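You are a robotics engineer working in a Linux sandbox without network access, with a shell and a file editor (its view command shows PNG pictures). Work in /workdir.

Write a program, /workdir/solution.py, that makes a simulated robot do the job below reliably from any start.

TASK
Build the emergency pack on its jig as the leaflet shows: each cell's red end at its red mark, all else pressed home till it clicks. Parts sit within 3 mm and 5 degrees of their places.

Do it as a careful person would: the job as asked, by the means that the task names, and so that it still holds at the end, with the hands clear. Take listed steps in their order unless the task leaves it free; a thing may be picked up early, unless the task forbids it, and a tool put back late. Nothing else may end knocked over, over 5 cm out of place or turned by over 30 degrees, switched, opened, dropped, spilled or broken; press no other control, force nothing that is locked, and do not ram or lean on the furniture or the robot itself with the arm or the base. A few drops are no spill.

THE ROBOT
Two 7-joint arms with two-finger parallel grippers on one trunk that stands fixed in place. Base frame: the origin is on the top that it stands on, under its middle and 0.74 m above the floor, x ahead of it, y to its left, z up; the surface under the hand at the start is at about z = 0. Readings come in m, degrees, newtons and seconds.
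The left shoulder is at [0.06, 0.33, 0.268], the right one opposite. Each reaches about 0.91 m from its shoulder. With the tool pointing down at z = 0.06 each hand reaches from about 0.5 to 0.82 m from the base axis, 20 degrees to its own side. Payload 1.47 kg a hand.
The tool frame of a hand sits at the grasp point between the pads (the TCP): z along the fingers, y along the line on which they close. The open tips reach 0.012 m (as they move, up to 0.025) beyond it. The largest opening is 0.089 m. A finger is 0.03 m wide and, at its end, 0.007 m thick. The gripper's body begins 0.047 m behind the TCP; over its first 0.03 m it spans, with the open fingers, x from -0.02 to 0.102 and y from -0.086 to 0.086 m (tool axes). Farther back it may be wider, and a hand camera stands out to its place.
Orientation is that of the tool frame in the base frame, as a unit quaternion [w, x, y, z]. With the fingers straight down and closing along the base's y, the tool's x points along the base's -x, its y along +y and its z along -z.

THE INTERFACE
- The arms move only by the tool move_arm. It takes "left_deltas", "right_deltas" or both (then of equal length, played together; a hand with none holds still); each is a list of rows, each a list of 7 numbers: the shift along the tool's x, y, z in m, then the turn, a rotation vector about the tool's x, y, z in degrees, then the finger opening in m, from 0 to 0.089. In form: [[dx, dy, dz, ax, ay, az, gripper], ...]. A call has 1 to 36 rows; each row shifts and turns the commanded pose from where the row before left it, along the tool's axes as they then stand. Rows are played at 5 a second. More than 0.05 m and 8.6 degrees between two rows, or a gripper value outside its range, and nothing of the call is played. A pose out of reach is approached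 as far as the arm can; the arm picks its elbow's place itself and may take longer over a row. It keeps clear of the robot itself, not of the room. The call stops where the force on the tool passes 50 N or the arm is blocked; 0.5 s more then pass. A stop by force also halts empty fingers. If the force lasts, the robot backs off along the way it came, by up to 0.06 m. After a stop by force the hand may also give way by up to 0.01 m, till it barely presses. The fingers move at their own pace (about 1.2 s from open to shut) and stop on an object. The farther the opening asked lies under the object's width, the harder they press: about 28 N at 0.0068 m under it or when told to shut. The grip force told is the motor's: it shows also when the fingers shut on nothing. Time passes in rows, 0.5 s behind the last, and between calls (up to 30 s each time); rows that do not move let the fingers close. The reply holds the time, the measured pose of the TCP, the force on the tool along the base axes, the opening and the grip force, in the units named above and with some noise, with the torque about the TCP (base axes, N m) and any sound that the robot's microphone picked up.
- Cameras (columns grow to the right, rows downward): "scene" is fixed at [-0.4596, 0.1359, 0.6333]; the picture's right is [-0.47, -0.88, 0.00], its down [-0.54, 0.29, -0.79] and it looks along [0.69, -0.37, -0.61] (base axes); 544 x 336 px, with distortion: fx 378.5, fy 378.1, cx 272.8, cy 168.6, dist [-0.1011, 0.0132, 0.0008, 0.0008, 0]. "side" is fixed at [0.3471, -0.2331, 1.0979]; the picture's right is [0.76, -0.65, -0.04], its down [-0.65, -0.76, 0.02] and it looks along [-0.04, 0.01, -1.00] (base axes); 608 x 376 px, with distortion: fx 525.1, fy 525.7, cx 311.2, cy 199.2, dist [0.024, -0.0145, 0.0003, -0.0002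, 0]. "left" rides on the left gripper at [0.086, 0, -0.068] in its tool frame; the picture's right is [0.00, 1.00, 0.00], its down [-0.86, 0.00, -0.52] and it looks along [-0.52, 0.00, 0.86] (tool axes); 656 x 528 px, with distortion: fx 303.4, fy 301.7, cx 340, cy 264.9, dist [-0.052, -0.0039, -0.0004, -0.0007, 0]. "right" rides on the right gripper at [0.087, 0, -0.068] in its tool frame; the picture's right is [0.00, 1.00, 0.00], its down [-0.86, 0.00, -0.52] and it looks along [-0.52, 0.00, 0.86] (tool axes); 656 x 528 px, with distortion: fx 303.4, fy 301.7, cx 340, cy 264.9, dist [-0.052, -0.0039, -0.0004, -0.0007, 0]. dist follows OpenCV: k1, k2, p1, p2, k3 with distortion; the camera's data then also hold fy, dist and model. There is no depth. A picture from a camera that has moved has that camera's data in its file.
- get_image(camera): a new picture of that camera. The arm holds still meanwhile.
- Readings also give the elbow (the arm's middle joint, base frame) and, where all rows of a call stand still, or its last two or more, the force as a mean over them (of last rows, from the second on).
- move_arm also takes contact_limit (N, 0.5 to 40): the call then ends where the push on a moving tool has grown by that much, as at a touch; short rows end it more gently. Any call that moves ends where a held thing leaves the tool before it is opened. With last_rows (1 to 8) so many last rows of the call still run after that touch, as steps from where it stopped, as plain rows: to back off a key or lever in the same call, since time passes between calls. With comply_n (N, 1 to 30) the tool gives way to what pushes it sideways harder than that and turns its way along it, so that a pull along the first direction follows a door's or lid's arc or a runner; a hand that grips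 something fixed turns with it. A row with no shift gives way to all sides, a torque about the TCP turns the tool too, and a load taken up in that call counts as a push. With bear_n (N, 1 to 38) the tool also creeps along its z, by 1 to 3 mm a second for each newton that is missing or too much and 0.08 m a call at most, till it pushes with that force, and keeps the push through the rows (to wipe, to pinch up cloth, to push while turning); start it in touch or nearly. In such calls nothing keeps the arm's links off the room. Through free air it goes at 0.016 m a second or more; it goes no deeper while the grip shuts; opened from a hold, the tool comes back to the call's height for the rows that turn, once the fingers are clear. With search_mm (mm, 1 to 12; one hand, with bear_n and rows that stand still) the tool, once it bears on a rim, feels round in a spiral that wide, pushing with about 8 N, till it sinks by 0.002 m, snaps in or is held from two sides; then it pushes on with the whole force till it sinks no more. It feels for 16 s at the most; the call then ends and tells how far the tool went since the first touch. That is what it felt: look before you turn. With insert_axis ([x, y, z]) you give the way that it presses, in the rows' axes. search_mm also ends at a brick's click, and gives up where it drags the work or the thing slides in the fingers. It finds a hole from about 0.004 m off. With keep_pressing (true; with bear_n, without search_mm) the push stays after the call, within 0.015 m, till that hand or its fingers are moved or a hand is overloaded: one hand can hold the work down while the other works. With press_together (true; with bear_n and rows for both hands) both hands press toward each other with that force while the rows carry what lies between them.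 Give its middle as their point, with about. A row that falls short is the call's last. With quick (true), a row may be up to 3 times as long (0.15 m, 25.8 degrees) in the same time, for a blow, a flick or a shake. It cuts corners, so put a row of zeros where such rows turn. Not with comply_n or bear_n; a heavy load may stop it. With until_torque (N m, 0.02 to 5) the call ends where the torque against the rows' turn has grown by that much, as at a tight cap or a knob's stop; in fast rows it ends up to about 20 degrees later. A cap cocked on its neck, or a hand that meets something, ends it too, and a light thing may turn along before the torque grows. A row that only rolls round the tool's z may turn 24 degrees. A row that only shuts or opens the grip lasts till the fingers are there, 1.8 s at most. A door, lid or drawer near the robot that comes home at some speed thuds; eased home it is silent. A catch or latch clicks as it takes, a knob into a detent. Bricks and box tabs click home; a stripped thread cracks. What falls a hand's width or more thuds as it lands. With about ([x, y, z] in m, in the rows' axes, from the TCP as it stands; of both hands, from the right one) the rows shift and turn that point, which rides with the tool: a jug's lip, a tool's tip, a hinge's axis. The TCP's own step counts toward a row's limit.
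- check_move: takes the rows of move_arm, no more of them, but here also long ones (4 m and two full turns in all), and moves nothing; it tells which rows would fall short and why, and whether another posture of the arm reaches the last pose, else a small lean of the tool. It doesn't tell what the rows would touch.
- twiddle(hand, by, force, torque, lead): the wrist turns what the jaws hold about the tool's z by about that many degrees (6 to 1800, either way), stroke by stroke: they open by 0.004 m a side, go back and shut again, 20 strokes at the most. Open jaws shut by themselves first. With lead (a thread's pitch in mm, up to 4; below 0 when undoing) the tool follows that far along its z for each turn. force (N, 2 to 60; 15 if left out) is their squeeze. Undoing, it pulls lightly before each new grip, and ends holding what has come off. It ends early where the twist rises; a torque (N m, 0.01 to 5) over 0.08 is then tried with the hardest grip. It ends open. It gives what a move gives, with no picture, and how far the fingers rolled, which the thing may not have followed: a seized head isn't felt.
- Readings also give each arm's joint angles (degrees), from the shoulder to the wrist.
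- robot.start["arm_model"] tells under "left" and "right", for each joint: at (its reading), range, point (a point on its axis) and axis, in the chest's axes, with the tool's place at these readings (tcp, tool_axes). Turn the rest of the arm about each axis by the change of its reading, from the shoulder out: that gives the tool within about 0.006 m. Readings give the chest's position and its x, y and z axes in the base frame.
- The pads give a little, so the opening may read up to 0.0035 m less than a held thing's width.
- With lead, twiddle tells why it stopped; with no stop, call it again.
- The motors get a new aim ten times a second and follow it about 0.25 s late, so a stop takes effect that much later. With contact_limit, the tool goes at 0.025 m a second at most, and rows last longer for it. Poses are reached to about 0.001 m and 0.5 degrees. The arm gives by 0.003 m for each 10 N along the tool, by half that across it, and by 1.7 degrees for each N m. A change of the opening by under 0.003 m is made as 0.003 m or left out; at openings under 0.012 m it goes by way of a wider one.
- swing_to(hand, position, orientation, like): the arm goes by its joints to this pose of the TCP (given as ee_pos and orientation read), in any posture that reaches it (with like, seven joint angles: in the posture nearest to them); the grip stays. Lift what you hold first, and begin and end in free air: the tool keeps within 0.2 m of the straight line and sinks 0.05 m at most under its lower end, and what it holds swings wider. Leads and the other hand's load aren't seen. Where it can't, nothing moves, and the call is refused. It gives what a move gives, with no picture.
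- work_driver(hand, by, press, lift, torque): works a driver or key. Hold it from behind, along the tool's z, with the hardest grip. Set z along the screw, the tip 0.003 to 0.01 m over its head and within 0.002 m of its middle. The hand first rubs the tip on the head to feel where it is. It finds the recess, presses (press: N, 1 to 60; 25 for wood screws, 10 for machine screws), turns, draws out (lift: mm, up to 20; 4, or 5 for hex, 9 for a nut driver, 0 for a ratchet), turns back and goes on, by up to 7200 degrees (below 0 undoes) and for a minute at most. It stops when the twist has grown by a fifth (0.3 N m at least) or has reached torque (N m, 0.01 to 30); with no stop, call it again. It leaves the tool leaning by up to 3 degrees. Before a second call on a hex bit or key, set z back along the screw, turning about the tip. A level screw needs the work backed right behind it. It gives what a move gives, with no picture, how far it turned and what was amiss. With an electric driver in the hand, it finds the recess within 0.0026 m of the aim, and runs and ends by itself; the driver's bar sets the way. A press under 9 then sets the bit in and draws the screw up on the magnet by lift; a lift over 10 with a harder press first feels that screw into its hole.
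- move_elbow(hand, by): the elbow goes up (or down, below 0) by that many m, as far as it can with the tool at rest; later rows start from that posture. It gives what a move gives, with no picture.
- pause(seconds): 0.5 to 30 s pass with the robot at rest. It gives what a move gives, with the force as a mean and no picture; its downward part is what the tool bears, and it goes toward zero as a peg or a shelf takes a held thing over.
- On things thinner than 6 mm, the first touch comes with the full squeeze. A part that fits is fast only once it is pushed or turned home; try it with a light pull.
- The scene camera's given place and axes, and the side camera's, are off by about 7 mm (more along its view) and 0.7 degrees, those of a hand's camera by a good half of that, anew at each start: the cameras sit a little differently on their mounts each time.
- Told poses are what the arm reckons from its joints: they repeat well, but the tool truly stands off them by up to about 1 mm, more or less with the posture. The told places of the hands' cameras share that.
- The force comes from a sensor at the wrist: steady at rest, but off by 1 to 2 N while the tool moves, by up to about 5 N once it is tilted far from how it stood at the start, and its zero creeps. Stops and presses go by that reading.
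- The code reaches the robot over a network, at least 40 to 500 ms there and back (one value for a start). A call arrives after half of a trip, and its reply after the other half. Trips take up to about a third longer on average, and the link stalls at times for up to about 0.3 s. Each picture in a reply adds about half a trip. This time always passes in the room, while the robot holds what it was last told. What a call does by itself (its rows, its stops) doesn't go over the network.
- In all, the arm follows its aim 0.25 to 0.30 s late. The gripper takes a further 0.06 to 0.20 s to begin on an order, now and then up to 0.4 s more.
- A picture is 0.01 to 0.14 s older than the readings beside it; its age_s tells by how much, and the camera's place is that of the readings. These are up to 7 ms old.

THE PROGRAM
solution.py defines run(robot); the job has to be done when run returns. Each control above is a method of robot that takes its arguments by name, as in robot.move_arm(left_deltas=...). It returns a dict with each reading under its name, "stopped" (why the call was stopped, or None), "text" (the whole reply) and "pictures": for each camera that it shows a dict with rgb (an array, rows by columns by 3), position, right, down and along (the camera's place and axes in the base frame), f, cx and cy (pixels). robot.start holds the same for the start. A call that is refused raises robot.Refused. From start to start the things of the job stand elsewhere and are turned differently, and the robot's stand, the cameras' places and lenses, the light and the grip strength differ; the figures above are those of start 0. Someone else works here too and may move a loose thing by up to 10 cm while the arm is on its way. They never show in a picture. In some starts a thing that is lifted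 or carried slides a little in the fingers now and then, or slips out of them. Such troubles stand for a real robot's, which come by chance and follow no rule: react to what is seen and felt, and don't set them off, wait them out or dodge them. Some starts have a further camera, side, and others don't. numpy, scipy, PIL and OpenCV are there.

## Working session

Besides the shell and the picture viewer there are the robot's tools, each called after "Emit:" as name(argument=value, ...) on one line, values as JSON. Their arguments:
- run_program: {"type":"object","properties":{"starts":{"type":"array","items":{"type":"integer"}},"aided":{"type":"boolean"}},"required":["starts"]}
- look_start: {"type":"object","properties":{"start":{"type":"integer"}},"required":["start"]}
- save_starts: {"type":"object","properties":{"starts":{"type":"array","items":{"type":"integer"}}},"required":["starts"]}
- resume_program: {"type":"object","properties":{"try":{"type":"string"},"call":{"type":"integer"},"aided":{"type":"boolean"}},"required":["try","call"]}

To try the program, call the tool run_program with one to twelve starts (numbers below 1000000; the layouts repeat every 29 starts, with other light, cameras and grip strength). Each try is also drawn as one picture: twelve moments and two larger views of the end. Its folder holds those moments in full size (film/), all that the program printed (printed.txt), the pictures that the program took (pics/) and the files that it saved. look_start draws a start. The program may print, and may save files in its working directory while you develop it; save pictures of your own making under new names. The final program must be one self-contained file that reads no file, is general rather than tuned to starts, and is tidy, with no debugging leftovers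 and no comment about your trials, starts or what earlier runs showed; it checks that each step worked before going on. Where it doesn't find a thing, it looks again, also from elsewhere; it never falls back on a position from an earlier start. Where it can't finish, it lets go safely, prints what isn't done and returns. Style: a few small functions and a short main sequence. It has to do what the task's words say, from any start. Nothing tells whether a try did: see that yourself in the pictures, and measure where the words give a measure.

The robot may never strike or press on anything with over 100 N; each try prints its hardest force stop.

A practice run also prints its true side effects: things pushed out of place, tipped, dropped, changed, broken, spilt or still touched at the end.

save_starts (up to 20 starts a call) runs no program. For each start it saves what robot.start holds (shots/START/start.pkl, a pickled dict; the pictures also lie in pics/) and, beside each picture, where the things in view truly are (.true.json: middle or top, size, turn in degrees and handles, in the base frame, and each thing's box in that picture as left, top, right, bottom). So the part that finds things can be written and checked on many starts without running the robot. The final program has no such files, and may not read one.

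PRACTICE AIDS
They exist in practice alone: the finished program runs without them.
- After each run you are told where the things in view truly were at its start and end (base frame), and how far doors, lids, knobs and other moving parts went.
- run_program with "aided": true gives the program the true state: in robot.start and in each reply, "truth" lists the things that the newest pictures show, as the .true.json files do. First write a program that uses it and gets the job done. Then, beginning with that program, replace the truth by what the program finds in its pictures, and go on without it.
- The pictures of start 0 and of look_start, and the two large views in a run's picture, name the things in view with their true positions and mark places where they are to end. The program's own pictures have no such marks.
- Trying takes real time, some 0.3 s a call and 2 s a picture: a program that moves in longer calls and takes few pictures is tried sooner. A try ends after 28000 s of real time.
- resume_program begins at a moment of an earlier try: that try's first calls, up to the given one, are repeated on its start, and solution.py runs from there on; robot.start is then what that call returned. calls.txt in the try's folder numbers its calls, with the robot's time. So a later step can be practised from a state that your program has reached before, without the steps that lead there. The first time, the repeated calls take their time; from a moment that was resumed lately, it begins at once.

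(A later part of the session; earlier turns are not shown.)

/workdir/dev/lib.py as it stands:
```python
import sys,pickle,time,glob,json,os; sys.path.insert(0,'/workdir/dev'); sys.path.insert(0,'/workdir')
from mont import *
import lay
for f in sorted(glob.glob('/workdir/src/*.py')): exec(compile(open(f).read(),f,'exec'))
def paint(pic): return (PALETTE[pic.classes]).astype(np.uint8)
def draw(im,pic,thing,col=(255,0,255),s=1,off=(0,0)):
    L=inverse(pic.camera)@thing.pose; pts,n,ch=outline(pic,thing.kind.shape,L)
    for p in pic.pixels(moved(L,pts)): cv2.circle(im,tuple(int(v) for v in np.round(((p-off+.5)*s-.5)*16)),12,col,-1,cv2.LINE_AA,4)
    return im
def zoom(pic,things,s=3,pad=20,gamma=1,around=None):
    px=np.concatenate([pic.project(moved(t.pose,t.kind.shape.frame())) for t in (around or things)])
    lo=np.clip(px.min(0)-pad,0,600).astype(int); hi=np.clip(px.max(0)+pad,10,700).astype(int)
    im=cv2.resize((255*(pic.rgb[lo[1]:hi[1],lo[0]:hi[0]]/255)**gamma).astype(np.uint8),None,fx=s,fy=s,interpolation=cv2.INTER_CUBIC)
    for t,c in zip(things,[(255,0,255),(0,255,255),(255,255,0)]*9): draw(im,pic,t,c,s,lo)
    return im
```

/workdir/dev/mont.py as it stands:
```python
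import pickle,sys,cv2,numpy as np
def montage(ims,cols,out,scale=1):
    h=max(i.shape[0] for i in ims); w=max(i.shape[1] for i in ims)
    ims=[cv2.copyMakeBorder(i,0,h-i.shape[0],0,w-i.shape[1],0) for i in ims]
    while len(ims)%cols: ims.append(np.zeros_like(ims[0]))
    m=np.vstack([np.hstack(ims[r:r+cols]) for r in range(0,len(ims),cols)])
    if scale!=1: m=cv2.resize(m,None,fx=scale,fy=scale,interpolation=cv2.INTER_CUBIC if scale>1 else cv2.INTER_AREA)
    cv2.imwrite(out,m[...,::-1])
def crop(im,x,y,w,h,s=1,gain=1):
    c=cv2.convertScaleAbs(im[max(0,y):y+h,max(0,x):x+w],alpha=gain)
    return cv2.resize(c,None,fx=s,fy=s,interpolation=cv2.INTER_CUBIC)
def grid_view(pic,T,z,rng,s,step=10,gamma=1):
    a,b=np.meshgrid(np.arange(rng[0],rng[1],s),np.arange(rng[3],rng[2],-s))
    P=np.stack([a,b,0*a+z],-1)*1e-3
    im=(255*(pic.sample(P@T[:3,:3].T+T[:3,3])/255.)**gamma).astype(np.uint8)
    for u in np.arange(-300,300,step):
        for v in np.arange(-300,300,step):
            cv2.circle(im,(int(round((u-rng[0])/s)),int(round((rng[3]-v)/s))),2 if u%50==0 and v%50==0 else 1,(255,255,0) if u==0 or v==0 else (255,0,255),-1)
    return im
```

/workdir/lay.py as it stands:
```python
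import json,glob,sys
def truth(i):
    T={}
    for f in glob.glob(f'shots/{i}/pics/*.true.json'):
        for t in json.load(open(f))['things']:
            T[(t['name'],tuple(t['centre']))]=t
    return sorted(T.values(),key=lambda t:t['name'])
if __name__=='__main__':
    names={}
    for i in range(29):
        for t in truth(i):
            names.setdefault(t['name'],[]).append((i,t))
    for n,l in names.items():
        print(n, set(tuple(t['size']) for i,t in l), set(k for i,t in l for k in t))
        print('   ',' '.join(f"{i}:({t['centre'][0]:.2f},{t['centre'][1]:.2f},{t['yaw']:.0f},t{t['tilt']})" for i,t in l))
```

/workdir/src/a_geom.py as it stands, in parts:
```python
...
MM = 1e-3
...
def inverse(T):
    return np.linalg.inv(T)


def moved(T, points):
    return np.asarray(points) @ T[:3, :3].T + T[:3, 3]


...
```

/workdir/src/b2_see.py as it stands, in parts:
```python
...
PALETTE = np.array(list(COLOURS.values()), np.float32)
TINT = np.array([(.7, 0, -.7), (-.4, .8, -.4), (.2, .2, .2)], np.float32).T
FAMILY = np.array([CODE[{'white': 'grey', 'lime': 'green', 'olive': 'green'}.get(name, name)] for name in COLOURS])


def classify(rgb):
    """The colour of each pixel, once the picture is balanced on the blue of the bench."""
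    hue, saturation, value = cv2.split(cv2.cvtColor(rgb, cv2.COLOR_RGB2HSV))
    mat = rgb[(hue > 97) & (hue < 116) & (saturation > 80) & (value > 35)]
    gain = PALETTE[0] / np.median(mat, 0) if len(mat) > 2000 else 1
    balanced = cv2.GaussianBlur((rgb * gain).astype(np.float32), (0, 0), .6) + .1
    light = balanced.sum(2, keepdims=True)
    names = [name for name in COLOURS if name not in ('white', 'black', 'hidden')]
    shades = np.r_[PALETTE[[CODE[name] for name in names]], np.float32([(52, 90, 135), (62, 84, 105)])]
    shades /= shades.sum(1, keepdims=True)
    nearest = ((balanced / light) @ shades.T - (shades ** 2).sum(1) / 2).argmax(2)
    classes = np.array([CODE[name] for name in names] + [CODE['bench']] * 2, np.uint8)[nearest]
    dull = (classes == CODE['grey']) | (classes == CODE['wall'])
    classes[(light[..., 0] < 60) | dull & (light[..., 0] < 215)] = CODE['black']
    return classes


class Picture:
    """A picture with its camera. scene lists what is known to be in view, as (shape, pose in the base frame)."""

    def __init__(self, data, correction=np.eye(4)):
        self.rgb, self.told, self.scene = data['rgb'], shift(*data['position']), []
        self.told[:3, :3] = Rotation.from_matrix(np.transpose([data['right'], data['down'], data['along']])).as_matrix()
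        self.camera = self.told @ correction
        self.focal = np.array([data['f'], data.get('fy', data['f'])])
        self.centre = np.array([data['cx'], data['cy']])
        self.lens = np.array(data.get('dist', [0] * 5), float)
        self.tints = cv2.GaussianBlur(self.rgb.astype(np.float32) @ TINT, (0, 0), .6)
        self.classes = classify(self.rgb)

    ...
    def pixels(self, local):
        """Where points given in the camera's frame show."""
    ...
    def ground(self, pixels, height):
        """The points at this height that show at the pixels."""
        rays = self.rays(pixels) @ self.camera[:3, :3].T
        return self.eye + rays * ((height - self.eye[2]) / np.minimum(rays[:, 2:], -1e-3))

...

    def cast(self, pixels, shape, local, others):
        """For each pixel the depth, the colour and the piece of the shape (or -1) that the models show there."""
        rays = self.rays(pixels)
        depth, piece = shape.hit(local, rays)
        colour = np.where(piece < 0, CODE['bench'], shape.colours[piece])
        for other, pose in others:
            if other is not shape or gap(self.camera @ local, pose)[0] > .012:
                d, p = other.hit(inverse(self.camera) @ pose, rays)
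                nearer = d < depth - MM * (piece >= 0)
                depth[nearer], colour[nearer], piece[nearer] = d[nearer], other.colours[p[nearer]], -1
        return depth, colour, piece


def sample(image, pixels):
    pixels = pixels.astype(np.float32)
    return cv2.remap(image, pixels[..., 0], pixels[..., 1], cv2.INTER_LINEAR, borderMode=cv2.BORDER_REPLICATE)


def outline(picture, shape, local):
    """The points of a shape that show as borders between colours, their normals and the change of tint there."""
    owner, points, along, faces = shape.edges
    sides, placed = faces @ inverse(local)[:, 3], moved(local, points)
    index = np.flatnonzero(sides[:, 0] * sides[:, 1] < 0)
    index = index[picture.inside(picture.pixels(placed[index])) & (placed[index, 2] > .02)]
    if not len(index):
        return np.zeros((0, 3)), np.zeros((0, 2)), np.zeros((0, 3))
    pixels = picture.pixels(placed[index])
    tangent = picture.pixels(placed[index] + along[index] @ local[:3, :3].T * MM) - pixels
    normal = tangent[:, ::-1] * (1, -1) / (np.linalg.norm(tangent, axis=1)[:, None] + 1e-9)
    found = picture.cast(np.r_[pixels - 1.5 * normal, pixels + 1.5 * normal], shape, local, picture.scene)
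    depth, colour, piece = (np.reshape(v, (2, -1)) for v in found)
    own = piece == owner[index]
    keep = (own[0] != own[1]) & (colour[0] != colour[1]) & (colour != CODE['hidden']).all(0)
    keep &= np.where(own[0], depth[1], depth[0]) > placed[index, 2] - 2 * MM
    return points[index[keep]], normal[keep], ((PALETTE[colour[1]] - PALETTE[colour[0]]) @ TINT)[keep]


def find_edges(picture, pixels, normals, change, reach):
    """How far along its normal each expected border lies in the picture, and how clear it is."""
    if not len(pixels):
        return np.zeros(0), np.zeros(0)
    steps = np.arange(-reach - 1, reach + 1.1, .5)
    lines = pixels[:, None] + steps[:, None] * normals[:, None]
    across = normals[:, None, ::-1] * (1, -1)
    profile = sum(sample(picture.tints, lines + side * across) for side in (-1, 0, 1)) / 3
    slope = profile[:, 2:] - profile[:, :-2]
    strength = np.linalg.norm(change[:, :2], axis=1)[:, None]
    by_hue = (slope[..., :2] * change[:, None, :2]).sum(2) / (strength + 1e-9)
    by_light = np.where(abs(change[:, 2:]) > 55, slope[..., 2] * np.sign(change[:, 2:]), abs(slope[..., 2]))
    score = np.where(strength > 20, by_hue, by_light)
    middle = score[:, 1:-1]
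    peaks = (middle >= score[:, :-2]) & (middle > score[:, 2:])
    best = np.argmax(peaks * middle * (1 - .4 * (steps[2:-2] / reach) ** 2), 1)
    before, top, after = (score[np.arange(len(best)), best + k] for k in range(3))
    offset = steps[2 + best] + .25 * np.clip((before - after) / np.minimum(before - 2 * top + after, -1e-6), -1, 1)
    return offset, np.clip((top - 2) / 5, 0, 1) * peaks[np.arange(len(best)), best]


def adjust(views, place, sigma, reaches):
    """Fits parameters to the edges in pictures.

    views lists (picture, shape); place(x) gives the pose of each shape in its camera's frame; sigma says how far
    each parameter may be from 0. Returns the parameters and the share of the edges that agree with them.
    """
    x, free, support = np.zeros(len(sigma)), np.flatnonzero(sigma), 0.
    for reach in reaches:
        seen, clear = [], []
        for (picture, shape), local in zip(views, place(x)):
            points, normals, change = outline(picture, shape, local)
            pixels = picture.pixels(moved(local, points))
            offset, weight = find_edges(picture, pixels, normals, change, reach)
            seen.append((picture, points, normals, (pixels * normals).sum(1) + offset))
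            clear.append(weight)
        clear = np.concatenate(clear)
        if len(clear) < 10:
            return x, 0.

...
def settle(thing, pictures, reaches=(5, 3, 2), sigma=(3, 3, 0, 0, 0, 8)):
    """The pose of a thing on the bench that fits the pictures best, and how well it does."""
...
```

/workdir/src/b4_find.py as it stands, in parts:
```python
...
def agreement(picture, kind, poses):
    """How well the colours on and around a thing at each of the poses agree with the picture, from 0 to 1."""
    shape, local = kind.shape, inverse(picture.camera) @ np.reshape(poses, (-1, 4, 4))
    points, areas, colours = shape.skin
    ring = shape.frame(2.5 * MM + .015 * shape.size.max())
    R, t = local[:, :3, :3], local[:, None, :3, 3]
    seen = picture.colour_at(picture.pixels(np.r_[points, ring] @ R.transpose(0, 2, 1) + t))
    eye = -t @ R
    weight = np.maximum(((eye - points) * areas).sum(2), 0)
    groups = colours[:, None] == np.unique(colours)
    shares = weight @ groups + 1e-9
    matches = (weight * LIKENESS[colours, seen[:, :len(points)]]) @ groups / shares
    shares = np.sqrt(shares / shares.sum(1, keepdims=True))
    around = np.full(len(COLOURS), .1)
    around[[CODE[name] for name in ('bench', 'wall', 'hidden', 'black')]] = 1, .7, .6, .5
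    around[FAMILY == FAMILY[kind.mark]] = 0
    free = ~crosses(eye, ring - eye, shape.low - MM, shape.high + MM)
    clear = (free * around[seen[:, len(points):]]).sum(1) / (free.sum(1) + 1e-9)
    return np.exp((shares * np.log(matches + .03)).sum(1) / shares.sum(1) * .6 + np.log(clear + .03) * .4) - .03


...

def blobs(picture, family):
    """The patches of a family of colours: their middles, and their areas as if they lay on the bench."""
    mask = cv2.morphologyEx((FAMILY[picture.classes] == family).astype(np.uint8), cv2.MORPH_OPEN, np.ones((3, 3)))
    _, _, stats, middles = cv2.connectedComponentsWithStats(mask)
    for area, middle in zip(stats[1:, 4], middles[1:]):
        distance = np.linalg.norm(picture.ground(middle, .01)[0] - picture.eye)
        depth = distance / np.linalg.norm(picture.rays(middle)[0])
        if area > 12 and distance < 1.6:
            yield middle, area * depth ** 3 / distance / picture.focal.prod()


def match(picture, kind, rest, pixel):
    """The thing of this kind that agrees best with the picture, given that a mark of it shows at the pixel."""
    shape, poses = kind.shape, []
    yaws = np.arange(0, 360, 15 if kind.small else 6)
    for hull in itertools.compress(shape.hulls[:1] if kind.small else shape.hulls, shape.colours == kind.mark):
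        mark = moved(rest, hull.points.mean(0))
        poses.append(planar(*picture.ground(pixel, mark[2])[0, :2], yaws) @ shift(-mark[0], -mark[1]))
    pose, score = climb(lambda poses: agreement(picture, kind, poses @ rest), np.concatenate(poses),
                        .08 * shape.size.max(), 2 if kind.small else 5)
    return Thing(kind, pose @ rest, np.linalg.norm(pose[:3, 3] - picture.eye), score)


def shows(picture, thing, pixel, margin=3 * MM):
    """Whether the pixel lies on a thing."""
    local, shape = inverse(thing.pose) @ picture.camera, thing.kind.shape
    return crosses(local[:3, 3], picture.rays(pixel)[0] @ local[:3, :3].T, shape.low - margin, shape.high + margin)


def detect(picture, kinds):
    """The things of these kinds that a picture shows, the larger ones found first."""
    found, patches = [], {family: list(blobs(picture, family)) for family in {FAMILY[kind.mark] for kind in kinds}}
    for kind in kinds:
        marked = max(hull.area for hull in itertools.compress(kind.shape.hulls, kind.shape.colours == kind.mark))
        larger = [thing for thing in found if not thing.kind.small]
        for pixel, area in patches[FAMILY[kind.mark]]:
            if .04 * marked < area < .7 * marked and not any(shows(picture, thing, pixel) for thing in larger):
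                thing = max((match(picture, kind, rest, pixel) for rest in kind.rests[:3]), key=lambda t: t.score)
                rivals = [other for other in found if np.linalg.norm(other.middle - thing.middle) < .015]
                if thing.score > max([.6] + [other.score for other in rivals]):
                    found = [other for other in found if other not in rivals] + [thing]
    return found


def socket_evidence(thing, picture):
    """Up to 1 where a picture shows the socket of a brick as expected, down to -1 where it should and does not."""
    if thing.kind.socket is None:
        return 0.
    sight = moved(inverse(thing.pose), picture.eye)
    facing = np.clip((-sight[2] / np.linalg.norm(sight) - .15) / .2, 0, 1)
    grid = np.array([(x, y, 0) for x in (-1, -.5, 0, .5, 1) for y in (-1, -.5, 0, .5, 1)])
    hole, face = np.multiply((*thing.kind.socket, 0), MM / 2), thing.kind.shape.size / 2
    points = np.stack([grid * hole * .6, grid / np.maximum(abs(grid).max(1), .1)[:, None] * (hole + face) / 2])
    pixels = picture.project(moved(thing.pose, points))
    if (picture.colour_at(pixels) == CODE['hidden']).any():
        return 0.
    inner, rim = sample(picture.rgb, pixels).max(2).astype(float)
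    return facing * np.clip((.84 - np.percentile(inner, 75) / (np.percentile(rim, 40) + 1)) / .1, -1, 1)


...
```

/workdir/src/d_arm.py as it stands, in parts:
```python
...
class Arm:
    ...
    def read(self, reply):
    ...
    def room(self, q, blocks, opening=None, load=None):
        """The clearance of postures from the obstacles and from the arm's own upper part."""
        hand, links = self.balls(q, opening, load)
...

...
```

View /workdir/view/a.png

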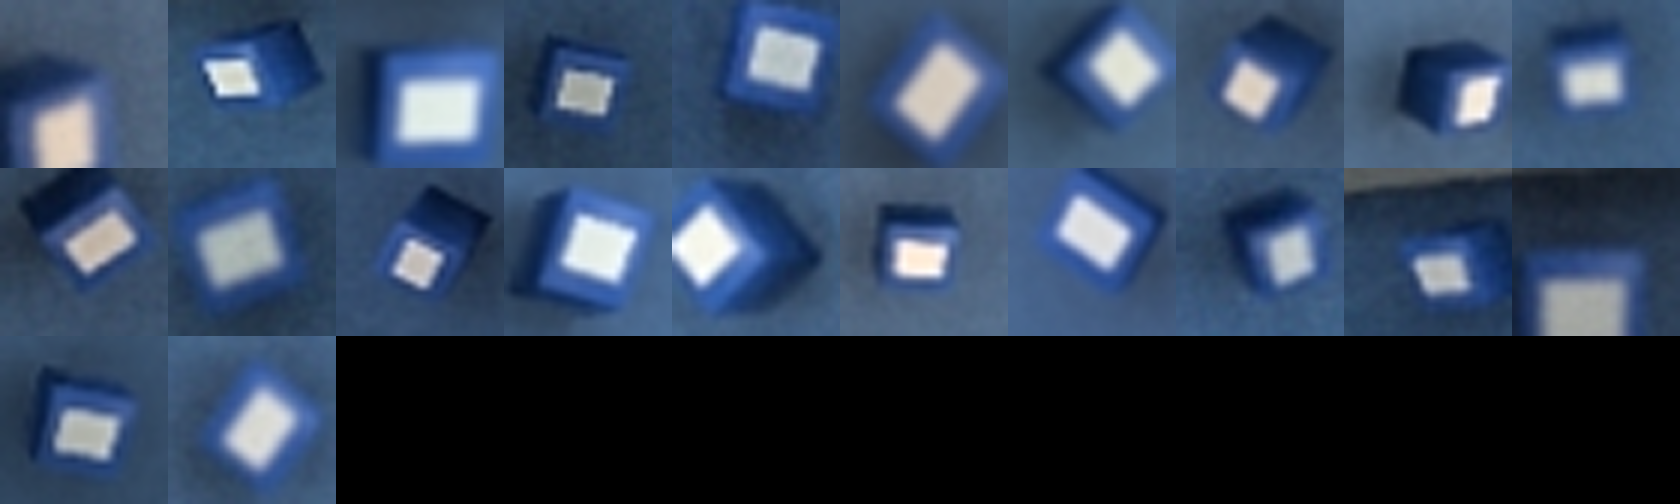

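```bash
cd /workdir && python3 - <<'E'
p='src/b2_see.py'; s=open(p).read()
s=s.replace("TINT = np.array([(.7, 0, -.7), (-.4, .8, -.4), (.2, .2, .2)], np.float32).T\n","")
a=s.index("def classify"); b=s.index("class Picture")
s=s[:a]+'''def chroma(rgb):
    return (rgb + .3) / (rgb.sum(-1, keepdims=True) + .9)


def balance(rgb):
    """A picture smoothed a little, with the blue of the bench brought to its known shade."""
    hue, saturation, value = cv2.split(cv2.cvtColor(rgb, cv2.COLOR_RGB2HSV))
    mat = rgb[(hue > 97) & (hue < 116) & (saturation > 80) & (value > 35)]
    gain = PALETTE[CODE['bench']] / np.median(mat, 0) if len(mat) > 2000 else 1
    return cv2.GaussianBlur((rgb * gain).astype(np.float32), (0, 0), .6)


def classify(rgb):
    """The code of the nearest known colour for each pixel."""
    codes = np.array([CODE[name] for name in COLOURS if name not in ('white', 'black', 'blue', 'hidden')], np.uint8)
    shares, known, light = chroma(rgb), chroma(PALETTE[codes]), rgb.mean(2)
    classes = codes[(shares @ known.T - (known ** 2).sum(1) / 2).argmax(2)]
    classes[(classes == CODE['bench']) & (shares[..., 2] - shares[..., 1] > .16)] = CODE['blue']
    dull = (classes == CODE['grey']) | (classes == CODE['wall'])
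    classes[(light < 18) | dull & (light < 78)] = CODE['black']
    return classes


'''+s[b:]
s=s.replace("self.rgb, self.told, self.scene = data['rgb'], shift","self.rgb, self.told, self.scene = balance(data['rgb']), shift")
s=s.replace("        self.tints = cv2.GaussianBlur(self.rgb.astype(np.float32) @ TINT, (0, 0), .6)\n","")
s=s.replace("their normals and the change of tint there.","their normals and the colours on both sides.")
s=s.replace("return np.zeros((0, 3)), np.zeros((0, 2)), np.zeros((0, 3))","return np.zeros((0, 3)), np.zeros((0, 2)), np.zeros((2, 0, 3))")
s=s.replace("((PALETTE[colour[1]] - PALETTE[colour[0]]) @ TINT)[keep]","PALETTE[colour[:, keep]]")
a=s.index("def find_edges"); b=s.index("def adjust")
s=s[:a]+'''def find_edges(picture, pixels, normals, colours, reach):
    """How far along its normal each expected border lies in the picture, and how clear it is."""
    if not len(pixels):
        return np.zeros(0), np.zeros(0)
    steps = np.arange(-reach - 2, reach + 2.1, .5)
    lines = pixels[:, None] + steps[:, None] * normals[:, None]
    across = normals[:, None, ::-1] * (1, -1)
    profile = sum(sample(picture.rgb, lines + side * across) for side in (-1, 0, 1)) / 3
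    slope = np.linalg.norm(profile[:, 2:] - profile[:, :-2], axis=2)[:, 2:-2]
    hue, light = (chroma(colours[1]) - chroma(colours[0]))[:, None], (colours[1] - colours[0]).mean(1)[:, None]
    size = np.linalg.norm(hue, axis=2)
    by_hue = ((chroma(profile[:, 6:]) - chroma(profile[:, :-6])) * hue).sum(2) / (.4 * size ** 2 + 1e-9)
    by_light = (abs(light) < 100) | ((profile[:, 6:] - profile[:, :-6]).sum(2) * light > 0)
    fitting = np.clip(np.where(size > .04, by_hue, by_light), 0, 1)[:, 1:-1]
    middle, each = slope[:, 1:-1], np.arange(len(pixels))
    score = ((middle >= slope[:, :-2]) & (middle > slope[:, 2:])) * fitting ** 2 * np.sqrt(middle)
    best = np.argmax(score * (1 - .3 * (steps[4:-4] / reach) ** 2), 1)
    before, top, after = (slope[each, best + k] for k in range(3))
    offset = steps[4 + best] + .25 * np.clip((before - after) / np.minimum(before - 2 * top + after, -1e-6), -1, 1)
    return offset, np.clip(score[each, best] - 1.5, 0, 2) / 2


'''+s[b:]
s=s.replace("points, normals, change = outline","points, normals, colours = outline").replace("normals, change, reach)\n            seen","normals, colours, reach)\n            seen")
open(p,'w').write(s)
p='src/b4_find.py'; s=open(p).read()
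s=s.replace("return np.exp((shares * np.log(matches + .03)).sum(1) / shares.sum(1) * .6 + np.log(clear + .03) * .4) - .03","return np.exp((shares * np.log(matches + .03)).sum(1) / shares.sum(1)) * clear")
s=s.replace("np.ones((3, 3))","np.ones((2, 2))")
a=s.index("def detect"); b=s.index("def socket_evidence")
s=s[:a]+'''def candidates(picture, kind, taken):
    """The things of one kind that the patches of its mark colour may belong to, outside the things taken."""
    marked = max(hull.area for hull in itertools.compress(kind.shape.hulls, kind.shape.colours == kind.mark))
    for pixel, area in picture.blobs(FAMILY[kind.mark]):
        if .04 * marked < area < .7 * marked and not any(shows(picture, thing, pixel) for thing in taken):
            thing = max((match(picture, kind, rest, pixel) for rest in kind.rests[:3]), key=lambda t: t.score)
            if thing.score > .3 and not kind.small:
                thing.pose, support = settle(thing, [picture], (10, 5, 3), (8, 8, 0, 0, 0, 8))
                thing.score = (agreement(picture, kind, thing.pose)[0] + support) / 2
            if thing.score > .5:
                yield thing


def detect(picture, kinds):
    """The things of these kinds that a picture shows, the large ones found first."""
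    found = []
    for small in (False, True):
        things = [thing for kind in kinds if kind.small == small for thing in candidates(picture, kind, found)]
        for thing in sorted(things, key=lambda thing: -thing.score):
            if not any(overlap(thing, other) for other in found):
                found.append(thing)
    return found


def overlap(a, b):
    """Whether two things would take up the same room."""
    return any((abs(moved(inverse(p.pose), q.middle) - p.kind.shape.middle) < p.kind.shape.size / 2 + 5 * MM).all()
               for p, q in ((a, b), (b, a)))


'''+s[b:]
a=s.index("def blobs"); b=s.index("def match")
s=s[:a]+s[b:]
open(p,'w').write(s)
p='src/b2_see.py'; s=open(p).read()
s=s.replace('''    def cast(self''','''    def blobs(self, family):
        """The patches of a family of colours: their middles, and their areas as if they were on the bench."""
        mask = cv2.morphologyEx((FAMILY[self.classes] == family).astype(np.uint8), cv2.MORPH_OPEN, np.ones((2, 2)))
        _, _, stats, middles = cv2.connectedComponentsWithStats(mask)
        for area, middle in zip(stats[1:, 4], middles[1:] - .5):
            if area > 12:
                sight = moved(inverse(self.camera), self.ground(middle, .01)[0])
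                if np.linalg.norm(sight) < 1.6:
                    yield middle, area * sight[2] ** 3 / np.linalg.norm(sight) / self.focal.prod()

    def cast(self''')
open(p,'w').write(s)
p='dev/lib.py'; s=open(p).read()
s=s.replace("(255*(pic.rgb[lo[1]:hi[1],lo[0]:hi[0]]/255)**gamma)","(255*(pic.rgb[lo[1]:hi[1],lo[0]:hi[0]].clip(0,255)/255)**gamma)")
open(p,'w').write(s)
E
cat > /tmp/v.py <<'E'
import sys; sys.path.insert(0,'dev')
from lib import *
ims=[]
for i,c in ((9,'left'),(4,'left'),(21,'left'),(14,'right'),(28,'left'),(22,'left')):
    s=pickle.load(open(f'shots/{i}/start.pkl','rb')); P=Picture(s['pictures'][c]); t=time.time()
    F=detect(P,[JIG]+KINDS); print(i,round(time.time()-t,2),' '.join(f'{f.kind.name}:{f.score:.2f}' for f in F))
    im=paint(P)
    for f in F: draw(im,P,f)
    ims.append(im)
montage(ims,3,'view/a.png')
E
python3 /tmp/v.py
```

```text
9 1.19 case:0.95 jig:0.87 lid:0.81 cell:0.77 cell:0.77 cell:0.66 button:1.03 cord grip:1.01 relay:0.96 cord grip:0.95 lens:0.92 button:0.86
4 1.08 jig:0.90 cell:0.78 lid:0.75 board:0.74 cord grip:0.98 lens:0.95 orange terminal:0.94 green terminal:0.88 button:0.88 button:0.69
21 1.03 jig:0.97 case:0.74 lid:0.56 button:1.03 button:0.96 cord grip:0.95 lens:0.95 relay:0.91 orange terminal:0.72
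14 1.06 cover:0.89 cell:0.83 cell:0.82 cell:0.75 jig:0.70 lid:0.53 button:0.97 green terminal:0.90 cord grip:0.87 lens:0.80
28 1.26 case:0.85 lid:0.77 cell:0.72 cell:0.69 cell:0.64 jig:0.62 cover:0.52 board:0.50 cord grip:1.03 orange terminal:0.98 button:0.85 relay:0.83
22 1.01 jig:0.60 case:0.54 cord grip:1.03 orange terminal:0.97 lens:0.51
```

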